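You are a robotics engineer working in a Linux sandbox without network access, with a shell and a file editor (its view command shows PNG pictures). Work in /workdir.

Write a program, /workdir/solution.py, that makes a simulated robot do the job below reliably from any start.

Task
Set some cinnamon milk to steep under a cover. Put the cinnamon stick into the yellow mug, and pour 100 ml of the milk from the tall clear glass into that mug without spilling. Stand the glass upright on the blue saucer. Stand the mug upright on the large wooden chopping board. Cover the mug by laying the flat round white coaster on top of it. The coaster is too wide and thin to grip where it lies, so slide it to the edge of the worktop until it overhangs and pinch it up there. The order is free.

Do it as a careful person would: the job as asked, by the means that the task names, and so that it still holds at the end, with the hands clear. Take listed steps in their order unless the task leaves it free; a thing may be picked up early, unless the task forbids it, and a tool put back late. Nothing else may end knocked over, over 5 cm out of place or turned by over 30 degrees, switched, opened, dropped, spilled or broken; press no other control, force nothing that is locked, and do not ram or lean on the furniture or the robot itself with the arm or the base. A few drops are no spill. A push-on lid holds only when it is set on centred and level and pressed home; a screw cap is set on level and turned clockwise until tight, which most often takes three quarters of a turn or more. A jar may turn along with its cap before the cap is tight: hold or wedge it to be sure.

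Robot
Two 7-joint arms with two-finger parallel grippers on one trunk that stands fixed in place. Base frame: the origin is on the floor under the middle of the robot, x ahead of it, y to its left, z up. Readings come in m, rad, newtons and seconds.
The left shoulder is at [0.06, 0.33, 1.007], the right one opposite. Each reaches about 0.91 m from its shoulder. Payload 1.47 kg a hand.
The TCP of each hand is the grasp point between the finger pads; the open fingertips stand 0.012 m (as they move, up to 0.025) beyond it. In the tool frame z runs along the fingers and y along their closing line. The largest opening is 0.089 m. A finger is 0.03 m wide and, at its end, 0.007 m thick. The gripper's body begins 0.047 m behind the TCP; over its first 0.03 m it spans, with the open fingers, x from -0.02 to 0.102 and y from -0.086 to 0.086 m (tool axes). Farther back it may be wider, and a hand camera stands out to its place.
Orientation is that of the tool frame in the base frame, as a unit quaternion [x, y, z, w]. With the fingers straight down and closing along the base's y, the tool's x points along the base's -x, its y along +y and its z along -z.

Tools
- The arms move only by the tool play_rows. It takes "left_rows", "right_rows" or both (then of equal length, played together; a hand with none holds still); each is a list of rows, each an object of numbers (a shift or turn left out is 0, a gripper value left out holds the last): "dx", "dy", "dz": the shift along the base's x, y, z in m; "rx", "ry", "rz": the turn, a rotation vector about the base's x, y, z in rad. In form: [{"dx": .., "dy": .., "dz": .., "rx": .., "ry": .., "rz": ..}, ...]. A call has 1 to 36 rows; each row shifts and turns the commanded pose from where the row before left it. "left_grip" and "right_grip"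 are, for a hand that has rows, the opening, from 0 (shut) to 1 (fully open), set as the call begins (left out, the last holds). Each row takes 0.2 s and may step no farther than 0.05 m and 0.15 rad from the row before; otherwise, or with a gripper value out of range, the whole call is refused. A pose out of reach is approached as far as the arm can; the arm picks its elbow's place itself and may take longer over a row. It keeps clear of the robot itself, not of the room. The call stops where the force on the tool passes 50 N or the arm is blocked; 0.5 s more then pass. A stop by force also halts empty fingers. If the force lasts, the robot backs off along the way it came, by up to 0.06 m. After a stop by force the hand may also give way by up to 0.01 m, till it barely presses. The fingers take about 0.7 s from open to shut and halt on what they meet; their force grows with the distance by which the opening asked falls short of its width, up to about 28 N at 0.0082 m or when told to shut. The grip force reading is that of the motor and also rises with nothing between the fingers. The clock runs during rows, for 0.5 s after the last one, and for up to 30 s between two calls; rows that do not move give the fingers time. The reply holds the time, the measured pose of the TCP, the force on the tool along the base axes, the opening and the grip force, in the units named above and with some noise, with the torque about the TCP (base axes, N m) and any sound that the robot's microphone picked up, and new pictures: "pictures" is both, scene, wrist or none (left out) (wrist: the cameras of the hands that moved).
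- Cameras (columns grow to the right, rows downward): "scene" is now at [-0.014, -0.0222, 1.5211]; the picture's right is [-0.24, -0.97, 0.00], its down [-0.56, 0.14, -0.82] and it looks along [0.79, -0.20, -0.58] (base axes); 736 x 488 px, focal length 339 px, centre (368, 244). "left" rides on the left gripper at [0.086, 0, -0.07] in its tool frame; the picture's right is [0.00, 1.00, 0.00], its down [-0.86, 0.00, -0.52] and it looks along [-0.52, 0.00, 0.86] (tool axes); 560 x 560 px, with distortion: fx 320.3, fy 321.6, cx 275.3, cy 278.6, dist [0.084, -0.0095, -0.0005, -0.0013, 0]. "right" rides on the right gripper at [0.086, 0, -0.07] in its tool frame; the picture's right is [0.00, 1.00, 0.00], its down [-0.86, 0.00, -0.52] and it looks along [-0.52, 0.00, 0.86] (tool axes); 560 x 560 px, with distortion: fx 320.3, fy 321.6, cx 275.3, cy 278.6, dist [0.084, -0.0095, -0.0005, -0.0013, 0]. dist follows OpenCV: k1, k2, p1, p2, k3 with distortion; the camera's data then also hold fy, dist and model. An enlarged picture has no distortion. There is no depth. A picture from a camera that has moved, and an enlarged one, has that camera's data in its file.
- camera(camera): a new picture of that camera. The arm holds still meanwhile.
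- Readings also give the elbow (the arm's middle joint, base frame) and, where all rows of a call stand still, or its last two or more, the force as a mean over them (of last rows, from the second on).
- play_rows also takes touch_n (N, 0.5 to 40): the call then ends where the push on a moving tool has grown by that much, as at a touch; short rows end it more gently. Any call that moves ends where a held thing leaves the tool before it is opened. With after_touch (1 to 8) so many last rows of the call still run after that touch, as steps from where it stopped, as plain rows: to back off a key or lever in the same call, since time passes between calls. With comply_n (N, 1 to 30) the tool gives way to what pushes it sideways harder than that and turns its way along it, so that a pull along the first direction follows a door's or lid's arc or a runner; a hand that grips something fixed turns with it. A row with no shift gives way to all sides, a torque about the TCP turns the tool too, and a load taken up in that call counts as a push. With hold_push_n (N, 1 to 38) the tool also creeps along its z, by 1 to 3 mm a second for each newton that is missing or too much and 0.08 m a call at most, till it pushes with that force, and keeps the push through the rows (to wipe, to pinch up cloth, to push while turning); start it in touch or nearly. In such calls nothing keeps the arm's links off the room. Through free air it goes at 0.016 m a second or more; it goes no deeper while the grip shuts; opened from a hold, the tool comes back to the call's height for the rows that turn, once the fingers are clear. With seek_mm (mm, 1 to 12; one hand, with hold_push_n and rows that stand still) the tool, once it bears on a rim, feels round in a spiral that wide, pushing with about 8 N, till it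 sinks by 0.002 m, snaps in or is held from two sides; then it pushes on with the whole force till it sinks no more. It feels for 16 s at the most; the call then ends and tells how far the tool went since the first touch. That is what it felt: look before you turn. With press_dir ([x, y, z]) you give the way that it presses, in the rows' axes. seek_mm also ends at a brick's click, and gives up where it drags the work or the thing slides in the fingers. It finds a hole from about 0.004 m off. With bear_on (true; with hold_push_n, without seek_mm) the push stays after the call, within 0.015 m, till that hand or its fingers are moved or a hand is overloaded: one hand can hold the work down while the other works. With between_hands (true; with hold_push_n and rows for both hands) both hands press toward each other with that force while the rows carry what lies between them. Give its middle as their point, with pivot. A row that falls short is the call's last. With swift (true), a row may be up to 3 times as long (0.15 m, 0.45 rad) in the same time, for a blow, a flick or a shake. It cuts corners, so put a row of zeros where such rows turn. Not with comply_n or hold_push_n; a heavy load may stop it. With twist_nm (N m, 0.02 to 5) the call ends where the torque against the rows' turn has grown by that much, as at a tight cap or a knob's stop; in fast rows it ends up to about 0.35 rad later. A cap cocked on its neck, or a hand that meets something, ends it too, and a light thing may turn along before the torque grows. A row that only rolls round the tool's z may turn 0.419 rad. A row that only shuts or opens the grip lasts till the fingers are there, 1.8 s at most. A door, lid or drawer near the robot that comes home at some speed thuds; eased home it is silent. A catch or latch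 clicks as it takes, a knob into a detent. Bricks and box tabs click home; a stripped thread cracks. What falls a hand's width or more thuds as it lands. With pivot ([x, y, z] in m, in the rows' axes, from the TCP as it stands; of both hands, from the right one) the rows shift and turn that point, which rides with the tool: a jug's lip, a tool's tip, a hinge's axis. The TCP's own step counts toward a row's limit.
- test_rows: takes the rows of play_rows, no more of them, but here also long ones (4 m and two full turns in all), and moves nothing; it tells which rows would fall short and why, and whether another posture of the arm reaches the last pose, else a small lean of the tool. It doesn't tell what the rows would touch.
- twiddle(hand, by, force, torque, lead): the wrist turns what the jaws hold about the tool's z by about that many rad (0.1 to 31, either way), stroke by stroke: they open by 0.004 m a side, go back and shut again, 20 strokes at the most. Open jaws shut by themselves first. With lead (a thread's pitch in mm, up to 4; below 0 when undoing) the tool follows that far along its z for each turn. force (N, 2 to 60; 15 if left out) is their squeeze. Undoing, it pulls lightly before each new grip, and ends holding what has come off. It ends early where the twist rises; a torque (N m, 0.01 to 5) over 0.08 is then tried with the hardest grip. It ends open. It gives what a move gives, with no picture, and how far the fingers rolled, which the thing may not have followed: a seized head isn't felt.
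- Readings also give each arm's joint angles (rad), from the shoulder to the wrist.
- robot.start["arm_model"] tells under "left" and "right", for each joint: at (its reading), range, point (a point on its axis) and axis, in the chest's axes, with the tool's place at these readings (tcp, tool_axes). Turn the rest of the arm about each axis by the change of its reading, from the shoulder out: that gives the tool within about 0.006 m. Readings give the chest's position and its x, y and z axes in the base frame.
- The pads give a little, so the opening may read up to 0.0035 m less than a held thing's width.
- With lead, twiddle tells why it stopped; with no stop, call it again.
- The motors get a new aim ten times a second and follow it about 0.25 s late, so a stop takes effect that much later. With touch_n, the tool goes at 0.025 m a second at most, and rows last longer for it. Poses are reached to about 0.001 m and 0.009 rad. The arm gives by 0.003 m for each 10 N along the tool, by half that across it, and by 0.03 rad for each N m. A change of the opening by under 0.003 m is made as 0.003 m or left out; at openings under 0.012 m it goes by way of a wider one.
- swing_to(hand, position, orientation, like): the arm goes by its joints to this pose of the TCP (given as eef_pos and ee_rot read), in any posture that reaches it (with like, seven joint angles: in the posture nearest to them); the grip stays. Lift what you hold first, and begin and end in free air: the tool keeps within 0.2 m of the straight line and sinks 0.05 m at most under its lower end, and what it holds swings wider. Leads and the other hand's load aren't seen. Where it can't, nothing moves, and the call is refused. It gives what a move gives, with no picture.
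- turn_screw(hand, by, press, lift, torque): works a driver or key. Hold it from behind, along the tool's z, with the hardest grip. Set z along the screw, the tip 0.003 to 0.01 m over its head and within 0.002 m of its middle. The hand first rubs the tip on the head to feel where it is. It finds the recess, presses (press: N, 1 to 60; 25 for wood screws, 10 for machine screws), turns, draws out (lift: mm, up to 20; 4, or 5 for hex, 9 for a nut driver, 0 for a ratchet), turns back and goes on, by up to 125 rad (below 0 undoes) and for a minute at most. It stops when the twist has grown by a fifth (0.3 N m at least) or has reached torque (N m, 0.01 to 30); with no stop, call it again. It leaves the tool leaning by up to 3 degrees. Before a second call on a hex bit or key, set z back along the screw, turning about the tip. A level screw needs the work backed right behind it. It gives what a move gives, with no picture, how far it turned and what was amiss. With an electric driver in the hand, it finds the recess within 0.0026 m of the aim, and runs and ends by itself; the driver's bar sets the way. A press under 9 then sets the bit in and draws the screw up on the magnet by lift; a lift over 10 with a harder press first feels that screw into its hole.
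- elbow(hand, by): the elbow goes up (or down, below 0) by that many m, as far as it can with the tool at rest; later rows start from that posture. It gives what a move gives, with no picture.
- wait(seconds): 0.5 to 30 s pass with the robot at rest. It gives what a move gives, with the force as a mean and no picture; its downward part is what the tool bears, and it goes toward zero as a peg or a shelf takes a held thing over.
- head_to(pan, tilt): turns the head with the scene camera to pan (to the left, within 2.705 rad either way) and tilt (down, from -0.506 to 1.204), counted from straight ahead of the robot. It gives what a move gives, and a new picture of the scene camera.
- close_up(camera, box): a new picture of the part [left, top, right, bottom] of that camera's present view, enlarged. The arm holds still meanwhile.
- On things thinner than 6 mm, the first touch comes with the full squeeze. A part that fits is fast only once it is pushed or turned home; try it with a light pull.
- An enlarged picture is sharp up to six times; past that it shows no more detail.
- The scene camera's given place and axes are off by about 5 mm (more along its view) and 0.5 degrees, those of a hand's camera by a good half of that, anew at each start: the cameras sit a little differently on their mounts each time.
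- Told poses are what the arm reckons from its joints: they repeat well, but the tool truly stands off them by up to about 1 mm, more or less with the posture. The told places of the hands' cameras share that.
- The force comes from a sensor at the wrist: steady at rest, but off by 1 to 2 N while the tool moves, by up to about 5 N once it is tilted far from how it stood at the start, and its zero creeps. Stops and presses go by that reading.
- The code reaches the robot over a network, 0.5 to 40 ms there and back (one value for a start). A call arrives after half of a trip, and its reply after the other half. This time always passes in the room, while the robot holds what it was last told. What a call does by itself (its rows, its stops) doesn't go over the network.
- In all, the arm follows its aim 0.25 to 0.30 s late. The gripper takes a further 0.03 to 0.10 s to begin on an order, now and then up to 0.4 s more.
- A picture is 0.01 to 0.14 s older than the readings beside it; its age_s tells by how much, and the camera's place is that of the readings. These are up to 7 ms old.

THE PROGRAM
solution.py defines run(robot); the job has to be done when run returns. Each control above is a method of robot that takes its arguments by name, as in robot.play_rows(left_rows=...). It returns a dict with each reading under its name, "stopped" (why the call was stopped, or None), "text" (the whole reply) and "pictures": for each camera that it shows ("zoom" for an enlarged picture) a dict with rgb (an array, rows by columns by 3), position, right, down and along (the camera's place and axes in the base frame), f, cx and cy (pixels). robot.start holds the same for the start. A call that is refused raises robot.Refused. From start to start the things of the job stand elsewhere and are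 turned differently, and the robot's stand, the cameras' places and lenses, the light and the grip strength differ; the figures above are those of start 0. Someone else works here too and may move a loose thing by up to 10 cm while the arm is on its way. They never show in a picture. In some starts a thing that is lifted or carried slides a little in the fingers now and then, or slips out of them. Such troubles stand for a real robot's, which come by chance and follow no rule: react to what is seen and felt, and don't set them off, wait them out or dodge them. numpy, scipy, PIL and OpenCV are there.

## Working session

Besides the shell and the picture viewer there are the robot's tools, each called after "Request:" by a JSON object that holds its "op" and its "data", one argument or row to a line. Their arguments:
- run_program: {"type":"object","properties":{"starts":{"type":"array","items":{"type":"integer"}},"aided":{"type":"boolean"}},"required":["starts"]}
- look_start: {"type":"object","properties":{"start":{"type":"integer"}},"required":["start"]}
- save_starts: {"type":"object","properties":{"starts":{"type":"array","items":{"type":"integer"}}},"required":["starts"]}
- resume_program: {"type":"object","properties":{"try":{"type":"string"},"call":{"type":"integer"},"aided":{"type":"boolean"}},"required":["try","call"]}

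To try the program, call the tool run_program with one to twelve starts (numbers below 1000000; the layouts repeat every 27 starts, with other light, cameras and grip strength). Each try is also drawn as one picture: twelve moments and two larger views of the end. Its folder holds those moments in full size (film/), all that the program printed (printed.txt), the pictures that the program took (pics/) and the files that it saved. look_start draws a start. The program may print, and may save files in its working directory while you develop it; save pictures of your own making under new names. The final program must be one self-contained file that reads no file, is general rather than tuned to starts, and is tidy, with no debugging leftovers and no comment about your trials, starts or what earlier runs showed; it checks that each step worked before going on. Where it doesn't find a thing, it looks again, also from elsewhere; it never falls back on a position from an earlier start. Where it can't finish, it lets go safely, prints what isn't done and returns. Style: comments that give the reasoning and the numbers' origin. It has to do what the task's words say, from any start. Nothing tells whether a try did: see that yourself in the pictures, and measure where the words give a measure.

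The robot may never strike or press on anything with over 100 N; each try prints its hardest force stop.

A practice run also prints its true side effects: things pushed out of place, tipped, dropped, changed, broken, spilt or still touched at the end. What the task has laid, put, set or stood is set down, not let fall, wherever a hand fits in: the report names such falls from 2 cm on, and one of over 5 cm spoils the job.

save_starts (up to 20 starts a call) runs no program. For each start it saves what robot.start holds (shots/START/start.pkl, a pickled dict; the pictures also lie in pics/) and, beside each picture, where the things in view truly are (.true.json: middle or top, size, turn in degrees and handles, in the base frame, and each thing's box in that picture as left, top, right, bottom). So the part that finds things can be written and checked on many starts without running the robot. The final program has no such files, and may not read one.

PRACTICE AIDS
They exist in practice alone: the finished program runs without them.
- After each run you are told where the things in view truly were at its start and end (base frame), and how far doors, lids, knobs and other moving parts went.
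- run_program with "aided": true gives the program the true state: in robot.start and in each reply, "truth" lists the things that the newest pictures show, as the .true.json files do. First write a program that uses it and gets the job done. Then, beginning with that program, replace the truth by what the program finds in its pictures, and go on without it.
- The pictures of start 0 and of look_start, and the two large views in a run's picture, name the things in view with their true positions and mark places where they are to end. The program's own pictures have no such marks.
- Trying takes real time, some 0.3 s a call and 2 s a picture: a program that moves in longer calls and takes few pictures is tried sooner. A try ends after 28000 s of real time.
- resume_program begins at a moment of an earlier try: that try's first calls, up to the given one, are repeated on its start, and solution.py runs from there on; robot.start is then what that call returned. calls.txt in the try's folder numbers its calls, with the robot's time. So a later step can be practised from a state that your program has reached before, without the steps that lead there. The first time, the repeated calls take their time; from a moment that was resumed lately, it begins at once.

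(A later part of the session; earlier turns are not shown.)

```bash
cd /workdir; cat src/c_plan.py
```

```text
# ---------------------------------------------------------------------------------------------
# Clearance and the search for moves
# ---------------------------------------------------------------------------------------------

# One straight move of the tool. "load" holds the spheres of a carried thing in the tool frame;
# "touch" lists the (part, obstacle) pairs that are meant to meet, with part "all" for the hand.
Leg = namedtuple("Leg", "place frame width load touch", defaults=(None, ()))

# A way to do one stage of a step: its legs, how much it is disliked, and what it has settled.
Option = namedtuple("Option", "legs cost choice")

# A planned run of stages: "first" and "last" are postures, "choice" is all that has been settled,
# and "stages" holds, for each stage, its legs and what had been settled with it.
Plan = namedtuple("Plan", "hand first last stages cost choice")

Prism = namedtuple("Prism", "x y yaw half_x half_y radius low high")


def post(place, radius, low, high):
    return Prism(place[0], place[1], 0.0, 0.0, 0.0, radius, low, high)


def spheres(points, radius):
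    points = np.reshape(points, (-1, 3))
    return np.column_stack([points, np.broadcast_to(radius, len(points))])


def fingertip(width):
    """How far the fingertips stand beyond the TCP; the linkage swings them out as it shuts."""
    return float(np.interp(width, (0.0, 0.025, 0.061, OPEN), (0.025, 0.024, 0.020, 0.012)))


def finger_spheres(width):
    tip, half = fingertip(width), width / 2
    return np.array([[x, side * (half + out), tip - back, radius]
                     for x in (-0.010, 0.010) for side in (-1, 1)
                     for out, back, radius in ((0.003, 0.004, 0.005), (0.006, 0.022, 0.007))])


def palm_spheres(width):
    """Knuckles, body, camera and wrist housing, from the gripper's outline in the pictures."""
    widths = (0.008, 0.025, 0.061, OPEN)
    out = np.interp(width, widths, (0.056, 0.064, 0.078, 0.086)) - 0.014
    back = np.interp(width, widths, (-0.043, -0.047, -0.058, -0.070))
    paired = [(0, width / 2 + 0.012, fingertip(width) - 0.045, 0.014), (0, out, back, 0.016),
              (0, 0.045, -0.09, 0.016), (0.004, 0.026, -0.071, 0.026), (0, 0.018, -0.115, 0.036)]
    return np.array([(x, side * y, z, r) for x, y, z, r in paired for side in (-1, 1)]
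                    + [(0.095, 0, -0.083, 0.022), (0.065, 0, -0.105, 0.014), (0, 0, -0.16, 0.040),
                       (0, 0, -0.21, 0.045), (0, 0, -0.27, 0.047)])


def arm_spheres(points, axes):
    """Upper arm, elbow, forearm and wrist; the joint housings stand out along their axes."""
    elbow, wrist = points[:, 3], points[:, 5]
    forearm = axes[:, 4] * np.sign((axes[:, 4] * (wrist - elbow)).sum(1, keepdims=True))
    centres = [(points[:, 1] + 2 * points[:, 2]) / 3, elbow + 0.04 * axes[:, 3],
               elbow - 0.04 * axes[:, 3], wrist - 0.25 * forearm, wrist - 0.17 * forearm,
               wrist - 0.09 * forearm, wrist + 0.04 * axes[:, 5], wrist - 0.04 * axes[:, 5]]
    return np.stack(centres, 1), np.array([0.08, 0.08, 0.08, 0.06, 0.055, 0.065, 0.05, 0.05])


def gaps(prisms, centres, radii):
    """Distance from spheres (n, m) to upright prisms with round corners (k): shape (n, m, k)."""
    x, y, yaw, half_x, half_y, radius, low, high = np.array(prisms, np.float32).T
    centres = centres.astype(np.float32)[..., None]
    dx, dy, z = centres[..., 0, :] - x, centres[..., 1, :] - y, centres[..., 2, :]
    a = np.abs(dx * np.cos(yaw) + dy * np.sin(yaw)) - half_x
    b = np.abs(dy * np.cos(yaw) - dx * np.sin(yaw)) - half_y
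    side = np.maximum(np.sqrt(np.maximum(a, 0) ** 2 + np.maximum(b, 0) ** 2) - radius, 0)
    over = np.maximum(np.maximum(low - z, z - high), 0)
    return np.sqrt(side * side + over * over) - np.asarray(radii, np.float32)[..., None]


class Planner:
    """Beam search over the stages of a step, for one arm among given obstacles."""

    # Least clearance. Fingers and loads pass close by design; the arm's model is the roughest.
    MARGINS = {"fingers": 0.003, "load": 0.003, "palm": 0.003, "arm": 0.010}
    ROOMY = 0.03            # more clearance than this earns nothing: twice the head camera's error
    LIMIT_MARGIN = 0.07     # rad that every joint stays inside its range

    def __init__(self, hand, arm, obstacles):
        self.hand, self.arm = hand, arm
        self.names, self.prisms = list(obstacles), list(obstacles.values())

    def clearance(self, joints, width, loads=None, touch=()):
        """The clearance to spare in each posture."""
        place, frame, points, axes = self.arm.forward(joints)
        parts = {"fingers": finger_spheres(width), "palm": palm_spheres(width)}
        if loads is not None:
            parts["load"] = loads
        centres = {part: place[:, None] + balls[..., :3] @ np.swapaxes(frame, 1, 2)
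                   for part, balls in parts.items()}
        radii = {part: balls[..., 3] for part, balls in parts.items()}
        centres["arm"], radii["arm"] = arm_spheres(points, axes)
        spare = np.ones(len(joints))
        for part, balls in centres.items():
            skipped = {name for who, name in touch if who == part or (who == "all" and part != "arm")}
            if part == "arm":
                skipped.add(self.hand + " base")
            # Only obstacles near the cloud of all these spheres need the exact test.
            low, high = balls.min((0, 1)), balls.max((0, 1))
            near = gaps(self.prisms, (low + high)[None, None] / 2,
                        np.linalg.norm(high - low) / 2 + radii[part].max())[0, 0] < 2 * self.ROOMY
            prisms = [p for p, name, close in zip(self.prisms, self.names, near)
                      if close and name not in skipped]
            if prisms:
                least = gaps(prisms, balls, radii[part]).min((1, 2))
                spare = np.minimum(spare, least - self.MARGINS[part])
        # The hand against its own upper arm, and the wrist against the column it stands on.
        own = np.linalg.norm(centres["palm"] - centres["arm"][:, :1], axis=2) - radii["palm"] - 0.08
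        column = gaps([self.prisms[self.names.index(self.hand + " base")]], centres["arm"][:, 4:],
                      radii["arm"][4:])
        return np.minimum(spare, np.minimum(own.min(1), column.min((1, 2))))

    def swing_clearance(self, start, ends, width):
        """The clearance to spare on the straight ways in joint space from one posture to many."""
        shares = np.linspace(0, 1, 14)[1:-1, None, None]
        joints = (start + shares * (ends - start)).reshape(-1, 7)
        return self.clearance(joints, width).reshape(len(shares), -1).min(0)

    def follow(self, joints, options):
        """Run each option's legs from its posture. Returns end postures and costs (inf: no way)."""
        joints, cost = joints.copy(), np.zeros(len(joints))
        for number, model in enumerate(options[0].legs):
            alive = np.flatnonzero(np.isfinite(cost))
            if not len(alive):
                break
            legs = [options[i].legs[number] for i in alive]
            loads = None if model.load is None else np.array([leg.load for leg in legs])
            place, frame, _, _ = self.arm.forward(joints[alive])
            shift = np.array([leg.place for leg in legs]) - place
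            spin = turn_between(frame, np.array([leg.frame for leg in legs]))
            # Steps of 3 cm or 0.17 rad are too short to jump over any of the things.
            size = np.maximum(np.linalg.norm(shift, axis=1) / 0.03, np.linalg.norm(spin, axis=1) / 0.17)
            counts = np.maximum(1, np.ceil(size))
            worst = np.zeros(len(alive))
            for step in range(1, int(counts.max()) + 1):
                on = np.flatnonzero((step <= counts) & np.isfinite(worst))
                if not len(on):
                    break
                share, before = (step / counts[on])[:, None], joints[alive[on]]
                after, miss, agility = self.arm.approach(
                    before, place[on] + share * shift[on], turn(share * spin[on]) @ frame[on], 3)
                joints[alive[on]] = after
                spare = self.clearance(after, model.width, None if loads is None else loads[on],
                                       model.touch)
                limit = np.minimum(after - self.arm.low, self.arm.high - after).min(1)
                travel = np.abs(after - before).max(1)
                # Agility is about 0.1 in the open and 0 with the arm stretched or axes in line.
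                unease = (np.maximum(0, 1 - spare / self.ROOMY) ** 2 + np.maximum(0, 1 - limit / 0.4) ** 2
                          + 2 * np.maximum(0, 1 - agility / 0.04) ** 2)
                unease[(miss > 1e-3) | (spare < 0) | (limit < self.LIMIT_MARGIN) | (travel > 0.5)
                       | (agility < 0.008)] = np.inf
                worst[on] = np.maximum(worst[on], unease)
                cost[alive[on]] += 0.03 * travel
            cost[alive] += worst * min(1.0, 3 / len(options[0].legs))
        return joints, cost

    def extend(self, plans, stage, breadth):
        """Try every option of the next stage on every plan, and keep the best."""
        offers = {id(plan.choice): plan.choice for plan in plans}
        offers = {key: stage(self.hand, choice) for key, choice in offers.items()}
        pairs = [(plan, option) for plan in plans for option in offers[id(plan.choice)]]
        if not pairs:
            return []
        lasts, costs = self.follow(np.array([plan.last for plan, _ in pairs]), [o for _, o in pairs])
        costs += [plan.cost + option.cost for plan, option in pairs]
        return self.best([(plan, option, last, cost) for (plan, option), last, cost
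                          in zip(pairs, lasts, costs) if np.isfinite(cost)], breadth)

    @staticmethod
    def best(results, breadth):
        """The cheapest, with at most four postures for an option, so that the beam stays varied."""
        kept, choices, counts = [], {}, {}
        for plan, option, last, cost in sorted(results, key=lambda result: result[3]):
            key = id(option)
            counts[key] = counts.get(key, 0) + 1
            if counts[key] <= 4 and len(kept) < breadth:
                choice = choices.setdefault(key, {**plan.choice, **option.choice})
                kept.append(Plan(plan.hand, plan.first, last, plan.stages + [(option.legs, choice)],
                                 cost, choice))
        return kept

    def search(self, stages, joints, choice, free, breadth):
        """Plans for all stages, best first.

        They begin in the present posture or, if free, in any posture at the first leg's pose.
        """
        if free:
            options = stages[0](self.hand, choice)
            if not options:
                return []
            index, firsts = self.arm.postures(np.array([o.legs[0].place for o in options]),
                                              np.array([o.legs[0].frame for o in options]))
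            if not len(index):
                return []
            lasts, costs = self.follow(firsts, [options[i] for i in index])
            costs += 0.05 * np.abs(firsts - joints).max(1) + [options[i].cost for i in index]
            plans = self.best([(Plan(self.hand, first, first, [], 0.0, choice), options[i], last, cost)
                               for i, first, last, cost in zip(index, firsts, lasts, costs)
                               if np.isfinite(cost)], breadth)
        else:
            plans = self.extend([Plan(self.hand, joints, joints, [], 0.0, choice)], stages[0], breadth)
        for stage in stages[1:]:
            plans = self.extend(plans, stage, breadth)
        return plans
```

```bash
cd /workdir; cat src/d_moves.py
```

```text
# ---------------------------------------------------------------------------------------------
# The scene, and the ways in which each stage of the job can be done
# ---------------------------------------------------------------------------------------------

# "foot" is the middle of a thing's underside; "yaw" points along the stick or to the handle.
Thing = namedtuple("Thing", "foot yaw")

# A held thing's foot and axes in the tool frame, and its outline as spheres in its own axes.
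Grip = namedtuple("Grip", "foot frame outline")

# Where a hand's swings begin and end: they may sink 0.05, and the glass is 0.14 tall.
HIGH = TOP + 0.25

# Side grips, as (pitch of the fingers, height of the TCP, how far it stops short of the axis, cost).
# Each is as low as the palm, 0.047 behind the TCP, allows: the more of a vessel stands above the
# pads, the further it can slide before it is lost, and the flatter the fingers, the more does.
SIDE_GRIPS = {"mug": ((9 * DEG, 0.046, 0.005, 0.0), (20 * DEG, 0.055, 0.008, 0.3),
                      (30 * DEG, 0.060, 0.008, 0.9), (45 * DEG, 0.070, 0.005, 2.5),
                      (62 * DEG, 0.066, 0.005, 2.5)),
              "glass": ((20 * DEG, 0.070, 0.005, 0.0), (26 * DEG, 0.075, 0.007, 0.3))}
WIDTHS = {"mug": 0.080, "glass": 0.059, "stick": STICK_WIDTH, "coaster": COASTER_HEIGHT}
STAND_OFF = 0.085       # from here the open fingertips are 0.03 clear of the mug
CARRY = 0.035           # vessels are carried low, just over the board and saucer, in case they slip

STICK_OPENING = 0.036   # leaves 0.012 to either side of the stick
STICK_END = 0.014       # the stick is held this far from its end, so that the rest can hang down
FINGER_HALF = 0.015     # half the width of a finger

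OVERHANG_DEPTH = 0.024  # the coaster's middle stays this far on the worktop: 0.042 overhangs
PINCH_OPENING = 0.04
PINCH_RADIUS = MUG_RADIUS + 0.005   # the lower fingertip has to stay outside the mug's rim

MOST_TILT = 88 * DEG    # the glass is all but empty there


def fan(middle, reach, step):
    """Angles to both sides of a middle one, each with a small cost for its distance from it."""
    count = int(round(reach / step))
    return [(middle + k * step, 0.15 * (k * step) ** 2) for k in range(-count, count + 1)]


def outline(name, yaw=0.0):
    """A thing's outline as spheres about its foot; yaw turns the mug's handle."""
    if name == "mug":
        handle = [heading(yaw) * (HANDLE_REACH - 0.012) + UP * z for z in (0.025, 0.047, 0.069)]
        return np.vstack([spheres(circle(MUG_RADIUS, 0, 10), 0), spheres(handle, 0.012),
                          spheres(UP * MUG_HEIGHT / 2, MUG_RADIUS),
                          spheres(circle(MUG_RADIUS, MUG_HEIGHT, 10), 0)])
    if name == "glass":
        return np.vstack([spheres(circle(GLASS_FOOT_RADIUS, 0, 8), 0),
                          spheres(np.outer((0.03, 0.055, 0.08, 0.108), UP), (0.028, 0.029, 0.030, 0.031)),
                          spheres(circle(GLASS_RADIUS, GLASS_HEIGHT, 8), 0)])
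    if name == "coaster":
        return spheres(circle(COASTER_RADIUS, 0, 14), 0)
    return spheres([(x, 0, STICK_HEIGHT / 2) for x in (-0.035, 0, 0.035)], STICK_HEIGHT / 2)


def grip_on(foot, axes, shape, place, frame):
    """The grip of a tool at (place, frame) on a thing at (foot, axes)."""
    return Grip((foot - place) @ frame, frame.T @ axes, shape)


def carrying(grip, foot, axes, width, touch=()):
    """The leg that brings a held thing to a foot and axes."""
    frame = axes @ grip.frame.T
    load = spheres(grip.outline[:, :3] @ grip.frame.T + grip.foot, grip.outline[:, 3])
    return Leg(foot - frame @ grip.foot, frame, width, load, touch)


class Scene:
    """What is known of the worktop and the things on it."""

    def __init__(self, facing, edge):
        self.facing, self.edge = facing, edge       # the front edge: its inward bearing and distance
        self.inward, self.leftward = heading(facing), heading(facing + np.pi / 2)
        self.things = {}

    def depth(self, point):
        """How far a point lies behind the front edge."""
        return float(np.dot(point, self.inward)) - self.edge

    def on_board(self, point, margin):
        """Whether a point lies over the board, at least a margin from its edges."""
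        foot, yaw = self.things["board"]
        offset = np.abs((point - foot) @ turn(UP * yaw))[:2]
        return bool(np.all(offset < np.array(BOARD_SIZE) / 2 - margin))

    def free_spots(self, name, around):
        """Level, free places for a vessel near a point, as (foot, cost)."""
        others = [prism for other, prism in self.obstacles().items()
                  if other in self.things and other not in (name, "board")]
        spots = []
        for offset in np.vstack([np.zeros(3), circle(0.04, 0, 6), circle(0.09, 0, 8), circle(0.16, 0, 8)]):
            point = at_height(around + offset, TOP)
            if self.depth(point) > 0.06 and gaps(others, point[None, None], 0.0).min() > MUG_RADIUS + 0.01:
                if self.on_board(point, MUG_RADIUS):
                    spots.append((point + UP * BOARD_HEIGHT, 10 * flat(offset)))
                elif not self.on_board(point, -MUG_RADIUS - 0.01):
                    spots.append((point, 10 * flat(offset)))
        return spots[:8]

    def slab(self, near, far, high):
        middle = self.inward * (self.edge + (near + far) / 2)
        return Prism(middle[0], middle[1], self.facing, (far - near) / 2, 2.0, 0.0, 0.0, high)

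    def obstacles(self):
        # Whatever stands behind the job's things is kept clear of as one block, and so is the
        # far side of the aisle, which is 0.97 wide.
        behind = max([0.3] + [self.depth(thing.foot) for name, thing in self.things.items()
                              if name != "board"]) + 0.09
        found = {"worktop": self.slab(0.0, 2.0, TOP), "behind": self.slab(behind, 2.0, TOP + 0.12),
                 "aisle": self.slab(-2.0, -0.9, 2.5)}
        for name, (foot, yaw) in self.things.items():
            x, y, z = foot
            if name == "board":
                found[name] = Prism(x, y, yaw, BOARD_SIZE[0] / 2, BOARD_SIZE[1] / 2, 0, z, z + BOARD_HEIGHT)
            elif name == "stick":
                found[name] = Prism(x, y, yaw, STICK_LENGTH / 2, STICK_WIDTH / 2, 0, z, z + STICK_HEIGHT)
            else:
                radius, height = {"mug": (MUG_RADIUS, MUG_HEIGHT), "glass": (GLASS_RADIUS, GLASS_HEIGHT),
                                  "saucer": (SAUCER_RADIUS, SAUCER_HEIGHT),
                                  "coaster": (COASTER_RADIUS, COASTER_HEIGHT)}[name]
                found[name] = post(foot, radius, z, z + height)
            if name == "mug":
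                x, y, _ = foot + heading(yaw) * (HANDLE_REACH - 0.02)
                found["handle"] = Prism(x, y, yaw, 0.013, 0.0, 0.007, z + HANDLE_LOW, z + HANDLE_HIGH)
        return found


class Moves:
    """Stages for the planner. Each lists its options, given the hand and the choices so far."""

    def __init__(self, scene, arms):
        self.scene, self.arms = scene, arms

    def outward(self, hand, point):
        """The bearing from a shoulder to a point, along which the arm reaches best."""
        return bearing(point - self.arms[hand].shoulder)

    def overhead(self, hand, place, frame, width, **extras):
        """The leg to high over a place, drawn in to where the wrist is at most 0.58 from the shoulder."""
        wrist = at_height(place, HIGH) - 0.25 * frame[:, 2] - self.arms[hand].shoulder
        excess = max(0.0, flat(wrist) - np.sqrt(0.58 ** 2 - wrist[2] ** 2))
        return Leg(at_height(place, HIGH) - heading(bearing(wrist)) * min(excess, 0.2), frame, width, **extras)

    def routes(self, start, end):
        """Ways for a held thing's foot, as (three waypoints, cost): low, round the front, or over."""
        low, middle = max(TOP + CARRY, end[2] + 0.017), (start + end) / 2
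        if flat(end - start) < 0.025:
            return [([at_height(point, max(start[2], end[2] + 0.01)) for point in (start, middle, end)], 0.0)]
        return [([at_height(point, z) for point in (start, via, end)], cost) for via, z, cost in (
            (middle, low, 0.0), (middle - 0.13 * self.scene.inward, low, 0.25),
            (middle, TOP + GLASS_HEIGHT + 0.03, 1.2))]

    def carry(self, name, choice, waypoints, azimuth):
        """Legs that take the held thing, upright, through waypoints and round to an azimuth."""
        gone = (("all", name),) + ((("all", "handle"),) if name == "mug" else ())
        swept = (azimuth - choice["azimuth"] + np.pi) % (2 * np.pi) - np.pi
        return [carrying(choice["grip"], point, turn(UP * (choice["azimuth"] + share * swept)),
                         choice["width"], gone + ((("load", "worktop"), ("load", "board"), ("load", "saucer"))
                                                  if share == 0 else ()))
                for point, share in zip(waypoints, (0, 0.5, 1))]

    # ----- the mug and the glass -----

    def side_pose(self, name, choice):
        """The tool's pose when it grips a vessel."""
        place = (self.scene.things[name].foot + UP * choice["height"]
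                 - heading(choice["azimuth"]) * choice["short"])
        return place, tool_frame(choice["azimuth"], choice["pitch"])

    def reach_vessel(self, name, hand, choice):
        """From high up to a place before the vessel from which the hand's camera sees all of it."""
        options = []
        for azimuth, cost in fan(self.outward(hand, self.scene.things[name].foot), 75 * DEG, 15 * DEG):
            for pitch, height, short, grip_cost in SIDE_GRIPS[name]:
                settled = {"azimuth": azimuth, "pitch": pitch, "height": height, "short": short}
                place, frame = self.side_pose(name, settled)
                near = place - heading(azimuth) * STAND_OFF + UP * 0.04
                options.append(Option([self.overhead(hand, near, frame, OPEN), Leg(near, frame, OPEN)],
                                      cost + grip_cost, settled))
        return options

    def take_vessel(self, name, hand, choice):
        """Level with the grip, then straight in, so that the pads slide along the round wall."""
        foot, yaw = self.scene.things[name]
        azimuth = choice["azimuth"]
        place, frame = self.side_pose(name, choice)
        grip = grip_on(foot, turn(UP * azimuth), outline(name, yaw - azimuth), place, frame)
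        legs = [Leg(place - heading(azimuth) * STAND_OFF, frame, OPEN),
                Leg(place, frame, OPEN, touch=(("all", name),))]
        return [Option(legs, 0.0, {"grip": grip, "foot": foot, "width": WIDTHS[name],
                                   "handle": yaw - azimuth})]

    def put_vessel(self, name, spots, hand, choice):
        """Carry a vessel to one of the spots, given as (foot, cost), and stand it there."""
        options = []
        for spot, spot_cost in spots:
            for azimuth, cost in fan(self.outward(hand, spot), 60 * DEG, 20 * DEG) + [(choice["azimuth"], 0.0)]:
                for waypoints, route_cost in self.routes(choice["foot"], spot):
                    legs = self.carry(name, choice, waypoints, azimuth)
                    legs.append(carrying(choice["grip"], spot, turn(UP * azimuth), choice["width"],
                                         legs[0].touch))
                    options.append(Option(legs, spot_cost + cost + route_cost,
                                          {"azimuth": azimuth, "foot": spot, "leg": legs[-1]}))
        return options

    def leave_vessel(self, name, hand, choice):
        """Straight back with open fingers, then up."""
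        leg = choice["leg"]
        back = leg.place - heading(choice["azimuth"]) * STAND_OFF
        gone = (("all", name), ("all", "handle")) if name == "mug" else (("all", name),)
        return [Option([Leg(back, leg.frame, OPEN, touch=gone),
                        self.overhead(hand, back, leg.frame, OPEN, touch=gone)], 0.0, {})]

    def board_spots(self):
        """Places on the board's near half, with the mug's wall at least 0.045 from its edges."""
        foot, yaw = self.scene.things["board"]
        spots = [foot + UP * BOARD_HEIGHT + heading(yaw) * along + heading(yaw + np.pi / 2) * across
                 for along in (-0.10, -0.06, 0.06, 0.10) for across in (-0.05, 0.0, 0.05)]
        # Everything else is brought to the mug, so it should be near the arm that reaches the
        # glass; with its fingers steeply down, as for the stick, an arm works well out to 0.65.
        glass = self.scene.things["glass"].foot
        shoulder = min((arm.shoulder for arm in self.arms.values()),
                       key=lambda point: flat(point - glass) + 2 * flat(point - foot))
        costs = [8 * max(0.0, flat(spot - shoulder) - 0.65) + 2 * flat(spot - foot) for spot in spots]
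        return sorted(zip(spots, costs), key=lambda pair: pair[1])[:3]

    # ----- pouring -----

    def tipped(self, choice, tilt):
        """The leg that holds the glass at a tilt, with its lip over the mug and its wall off the rim."""
        mug = self.scene.things["mug"].foot
        toward = heading(choice["azimuth"] + choice["slant"])
        slope = tilt + np.arctan2(GLASS_RADIUS - GLASS_FOOT_RADIUS, GLASS_HEIGHT)
        # The wall keeps 0.012 from the rim, more while the glass is still upright. The lip ends
        # 0.008 short of the mug's axis, since the stream leaves it with some speed.
        gap, lip = np.interp(tilt, (0, 30 * DEG), (0.025, 0.012)), -0.008
        rise = min(0.075, (gap + (lip + MUG_RADIUS) * np.cos(slope)) / np.sin(slope))
        if slope < np.pi / 4:
            lip = min(lip, (rise * np.sin(slope) - gap) / np.cos(slope) - MUG_RADIUS)
        axes = turn(np.cross(UP, toward) * tilt) @ turn(UP * choice["azimuth"])
        foot = (mug + toward * lip + UP * (MUG_HEIGHT + rise)
                - axes @ (heading(choice["slant"]) * GLASS_RADIUS + UP * GLASS_HEIGHT))
        return carrying(choice["grip"], foot, axes, choice["width"], (("all", "glass"), ("load", "mug")))

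    def bring_glass(self, hand, choice):
        """Carry the glass to the mug's side.

        It will be tipped slantwise: straight sideways the palm would bear on the mug's rim, and
        straight ahead the wrist would have to climb high over it.
        """
        options = []
        for azimuth, cost in fan(self.outward(hand, self.scene.things["mug"].foot), 60 * DEG, 20 * DEG):
            for slant, slant_cost in ((45, 0.0), (-45, 0.0), (28, 0.2), (-28, 0.2), (58, 0.2), (-58, 0.2)):
                settled = {**choice, "azimuth": azimuth, "slant": slant * DEG}
                stance = self.tipped(settled, 0.0)
                settled["foot"] = foot = stance.place + stance.frame @ choice["grip"].foot
                for waypoints, route_cost in self.routes(choice["foot"], foot - UP * 0.017):
                    legs = self.carry("glass", choice, waypoints, azimuth)
                    legs.append(stance._replace(touch=legs[-1].touch))
                    options.append(Option(legs, cost + slant_cost + route_cost, settled))
        return options

    def tip_glass(self, hand, choice):
        """All the way over and back."""
        tilts = (15 * DEG, 30 * DEG, 50 * DEG, 70 * DEG, MOST_TILT, 60 * DEG, 30 * DEG, 0.0)
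        return [Option([self.tipped(choice, tilt) for tilt in tilts], 0.0, {})]

    # ----- the stick -----

    def stick_pose(self, choice):
        """The tool's pose with the lowest corner of its pads on the worktop beside the stick."""
        corner = self.scene.things["stick"].foot - heading(choice["azimuth"]) * (STICK_LENGTH / 2 - STICK_END)
        place = corner + tool_frame(choice["azimuth"], choice["pitch"]) @ (FINGER_HALF, 0, -fingertip(STICK_WIDTH))
        return place, tool_frame(choice["azimuth"], choice["pitch"], choice["roll"])

    def reach_stick(self, hand, choice):
        """The fingers slope along the stick, over one of its ends."""
        options = []
        for end in (0.0, np.pi):
            for pitch, cost in ((42, 0.0), (52, 0.1), (62, 0.3), (75, 0.6), (87, 0.8)):
                for roll in (0.0, np.pi):
                    settled = {"azimuth": self.scene.things["stick"].yaw + end, "pitch": pitch * DEG, "roll": roll}
                    place, frame = self.stick_pose(settled)
                    near = place + UP * 0.06 - heading(settled["azimuth"]) * 0.02
                    options.append(Option([self.overhead(hand, near, frame, STICK_OPENING),
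                                           Leg(near, frame, STICK_OPENING)], cost + 0.05 * roll, settled))
        return options

    def take_stick(self, hand, choice):
        foot, yaw = self.scene.things["stick"]
        azimuth = yaw if np.cos(yaw - choice["azimuth"]) > 0 else yaw + np.pi
        place, frame = self.stick_pose({**choice, "azimuth": azimuth})
        grip = grip_on(foot, turn(UP * azimuth), outline("stick"), place, frame)
        touch = (("all", "stick"), ("fingers", "worktop"), ("fingers", "board"), ("load", "worktop"),
                 ("load", "board"))
        lifted = foot + UP * 0.04
        legs = [Leg(place + UP * 0.025, frame, STICK_OPENING), Leg(place, frame, STICK_OPENING, touch=touch),
                carrying(grip, lifted, turn(UP * azimuth), STICK_WIDTH, touch)]
        raised = self.overhead(hand, place, frame, STICK_WIDTH, load=legs[-1].load, touch=touch)
        return [Option(legs + [raised], 0.0, {"grip": grip, "azimuth": azimuth})]

    def stick_in_mug(self, choice):
        """Legs to over the mug and into it, with the hand rolled over so that the stick hangs down."""
        grip, pitch = choice["grip"], choice["drop pitch"]
        frame = tool_frame(choice["drop azimuth"], pitch, choice["roll"] + np.pi)
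        axes = frame @ grip.frame
        held = grip.foot + grip.frame @ (STICK_END - STICK_LENGTH / 2, 0, 0)
        # The held end goes 0.02 past the mug's axis and the free end to 0.005 over its floor,
        # unless the fingers' lower edge would then come within 0.007 of the near rim.
        past, rim = 0.02, np.sqrt(MUG_INNER ** 2 - 0.021 ** 2)
        clear = MUG_HEIGHT + (2 * FINGER_HALF + 0.007 - (past + rim) * np.sin(pitch)) / np.cos(pitch)
        height = max(MUG_FLOOR + 0.005 - axes[2, 0] * (STICK_LENGTH - STICK_END), clear)
        point = self.scene.things["mug"].foot + heading(choice["drop azimuth"]) * past + UP * height
        foot = point + frame @ (grip.foot - held)
        gone = (("all", "stick"),)
        return [carrying(grip, foot + UP * 0.11, axes, STICK_WIDTH, gone),
                carrying(grip, foot, axes, STICK_WIDTH, gone + (("fingers", "mug"), ("load", "mug"),
                                                                ("load", "board")))]

    def bring_stick(self, hand, choice):
        options = []
        for azimuth, cost in fan(self.outward(hand, self.scene.things["mug"].foot), 150 * DEG, 30 * DEG):
            for pitch, pitch_cost in ((72, 0.0), (62, 0.1), (52, 0.3), (40, 0.5), (30, 0.7)):
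                # The stick has to hang within 28 degrees of upright to fit the mug's bore.
                if 88 * DEG < pitch * DEG + choice["pitch"] < 118 * DEG:
                    settled = {**choice, "drop azimuth": azimuth, "drop pitch": pitch * DEG}
                    over = self.stick_in_mug(settled)[0]
                    turned = self.overhead(hand, over.place, over.frame, STICK_WIDTH, load=over.load, touch=over.touch)
                    options.append(Option([turned, over], 0.2 * cost + pitch_cost, settled))
        return options

    def put_stick(self, hand, choice):
        over, inside = self.stick_in_mug(choice)
        out = Leg(inside.place + UP * 0.07, inside.frame, 0.02, touch=inside.touch)
        return [Option([over, inside, out, self.overhead(hand, out.place, out.frame, 0.02)], 0.0, {})]

    # ----- the coaster -----

    def reach_coaster(self, hand, choice):
        """Shut fingers over the coaster's middle."""
        foot, options = self.scene.things["coaster"].foot, []
        for azimuth, cost in fan(self.outward(hand, foot), 80 * DEG, 40 * DEG):
            for pitch, pitch_cost in ((90, 0.0), (70, 0.3), (50, 0.6)):
                frame = tool_frame(azimuth, pitch * DEG)
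                near = foot + UP * 0.15 - heading(azimuth) * 0.09 * np.cos(pitch * DEG)
                options.append(Option([self.overhead(hand, near, frame, 0.0), Leg(near, frame, 0.0)],
                                      cost + pitch_cost, {"frame": frame}))
        return options

    def slide_coaster(self, ends, hand, choice):
        """Press on its middle and draw it to one of the ends, given as (foot, cost)."""
        foot, frame, options = self.scene.things["coaster"].foot, choice["frame"], []
        lowest = frame @ (-FINGER_HALF if frame[2, 0] > 0.05 else 0.0, 0, fingertip(0.0))
        place = foot + UP * COASTER_HEIGHT - lowest
        grip = grip_on(foot, np.eye(3), outline("coaster"), place, frame)
        touch = (("all", "coaster"), ("fingers", "worktop"), ("load", "worktop"))
        for end, cost in ends:
            drawn = carrying(grip, end, np.eye(3), 0.0, touch)
            options.append(Option([Leg(place + UP * 0.015, frame, 0.0), Leg(place, frame, 0.0, touch=touch), drawn,
                                   Leg(drawn.place + UP * 0.03, frame, 0.0, touch=touch),
                                   self.overhead(hand, drawn.place, frame, 0.0)], cost, {"foot": end}))
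        return options

    def pinch_pose(self, choice):
        frame = tool_frame(choice["azimuth"], 0.0, choice["roll"])
        place = (self.scene.things["coaster"].foot + UP * COASTER_HEIGHT / 2
                 - frame[:, 2] * (PINCH_RADIUS + fingertip(COASTER_HEIGHT)))
        return place, frame

    def reach_overhang(self, hand, choice):
        """Level fingers, one over the other, before the overhang and high enough to look at it."""
        options = []
        for azimuth, cost in fan(self.scene.facing, 30 * DEG, 10 * DEG):
            for roll in (-np.pi / 2, np.pi / 2):
                settled = {"azimuth": azimuth, "roll": roll}
                place, frame = self.pinch_pose(settled)
                near = place - frame[:, 2] * 0.04 + UP * 0.10
                options.append(Option([self.overhead(hand, near, frame, PINCH_OPENING),
                                       Leg(near, frame, PINCH_OPENING)], cost, settled))
        return options

    def pinch_coaster(self, hand, choice):
        foot = self.scene.things["coaster"].foot
        place, frame = self.pinch_pose(choice)
        axes = turn(UP * choice["azimuth"])
        grip = grip_on(foot, axes, outline("coaster"), place, frame)
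        touch = (("all", "coaster"), ("load", "worktop"))
        # The hand goes up and a little back, to take the lower knuckle round the edge.
        lifted = foot - frame[:, 2] * 0.01 + UP * 0.09
        legs = [Leg(place - frame[:, 2] * 0.04, frame, PINCH_OPENING),
                Leg(place, frame, PINCH_OPENING, touch=touch), carrying(grip, lifted, axes, COASTER_HEIGHT, touch)]
        return [Option(legs, 0.0, {"grip": grip, "foot": lifted})]

    def bring_coaster(self, hand, choice):
        """Up beyond the mug's rim, and to just before it."""
        rim, options = self.scene.things["mug"].foot + UP * MUG_HEIGHT, []
        for azimuth, cost in fan(self.outward(hand, rim), 75 * DEG, 15 * DEG):
            for rise, rise_cost in ((0.03, 0.0), (0.08, 0.3)):
                before = rim - heading(azimuth) * 0.05 + UP * rise
                start = at_height(choice["foot"], before[2])
                legs = self.carry("coaster", {**choice, "width": COASTER_HEIGHT},
                                  (start, (start + before) / 2, before), azimuth)
                options.append(Option(legs, cost + rise_cost, {"azimuth": azimuth}))
        return options

    def lay_coaster(self, hand, choice):
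        """Down onto the rim, then straight back from under it, and up."""
        rim, axes = self.scene.things["mug"].foot + UP * MUG_HEIGHT, turn(UP * choice["azimuth"])
        touch = (("all", "coaster"), ("load", "mug"), ("fingers", "mug"), ("fingers", "handle"))
        over, laid = (carrying(choice["grip"], rim + UP * rise, axes, COASTER_HEIGHT, touch)
                      for rise in (0.025, 0.0))
        back = laid.place - laid.frame[:, 2] * 0.06
        # The lower finger passes close over the handle, so it had better not lie beneath.
        beneath = np.cos(self.scene.things["mug"].yaw - choice["azimuth"]) < -np.cos(40 * DEG)
        return [] if beneath else [Option([over, laid, Leg(back, laid.frame, 0.025, touch=touch),
                                           self.overhead(hand, back, laid.frame, 0.025, touch=touch)], 0.0, {})]


def parked(arm, hand, scene):
    """A folded posture, 66 degrees to the side: out of the head's view, yet clear of the aisle."""
    side = 1 if hand == "left" else -1
    return np.array([arm.sense * (scene.facing + side * 66 * DEG), -0.3, 0.0, 1.8, 0.0, 1.45, 0.0])


def robot_obstacles(arms, hand, other_joints):
    """The robot's own stand, head and arm bases, and the other arm where it rests."""
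    found = {"stand": Prism(0.0, 0.0, 0.0, 0.22, 0.45, 0.0, 0.0, 0.76),
             "neck": post((-0.05, 0.0), 0.06, 0.7, 1.6), "head": post((-0.02, 0.0), 0.11, 1.38, 1.65)}
    for name, arm in arms.items():
        found[name + " base"] = post(arm.shoulder, 0.075 if name == hand else 0.11, 0.7, 1.08)
        if name != hand:
            place, _, points, _ = arm.forward(other_joints[None])
            for label, point in (("elbow", points[0, 3]), ("wrist", points[0, 5]), ("hand", place[0])):
                found["other " + label] = post(point, 0.12, point[2] - 0.12, point[2] + 0.12)
    return found
```

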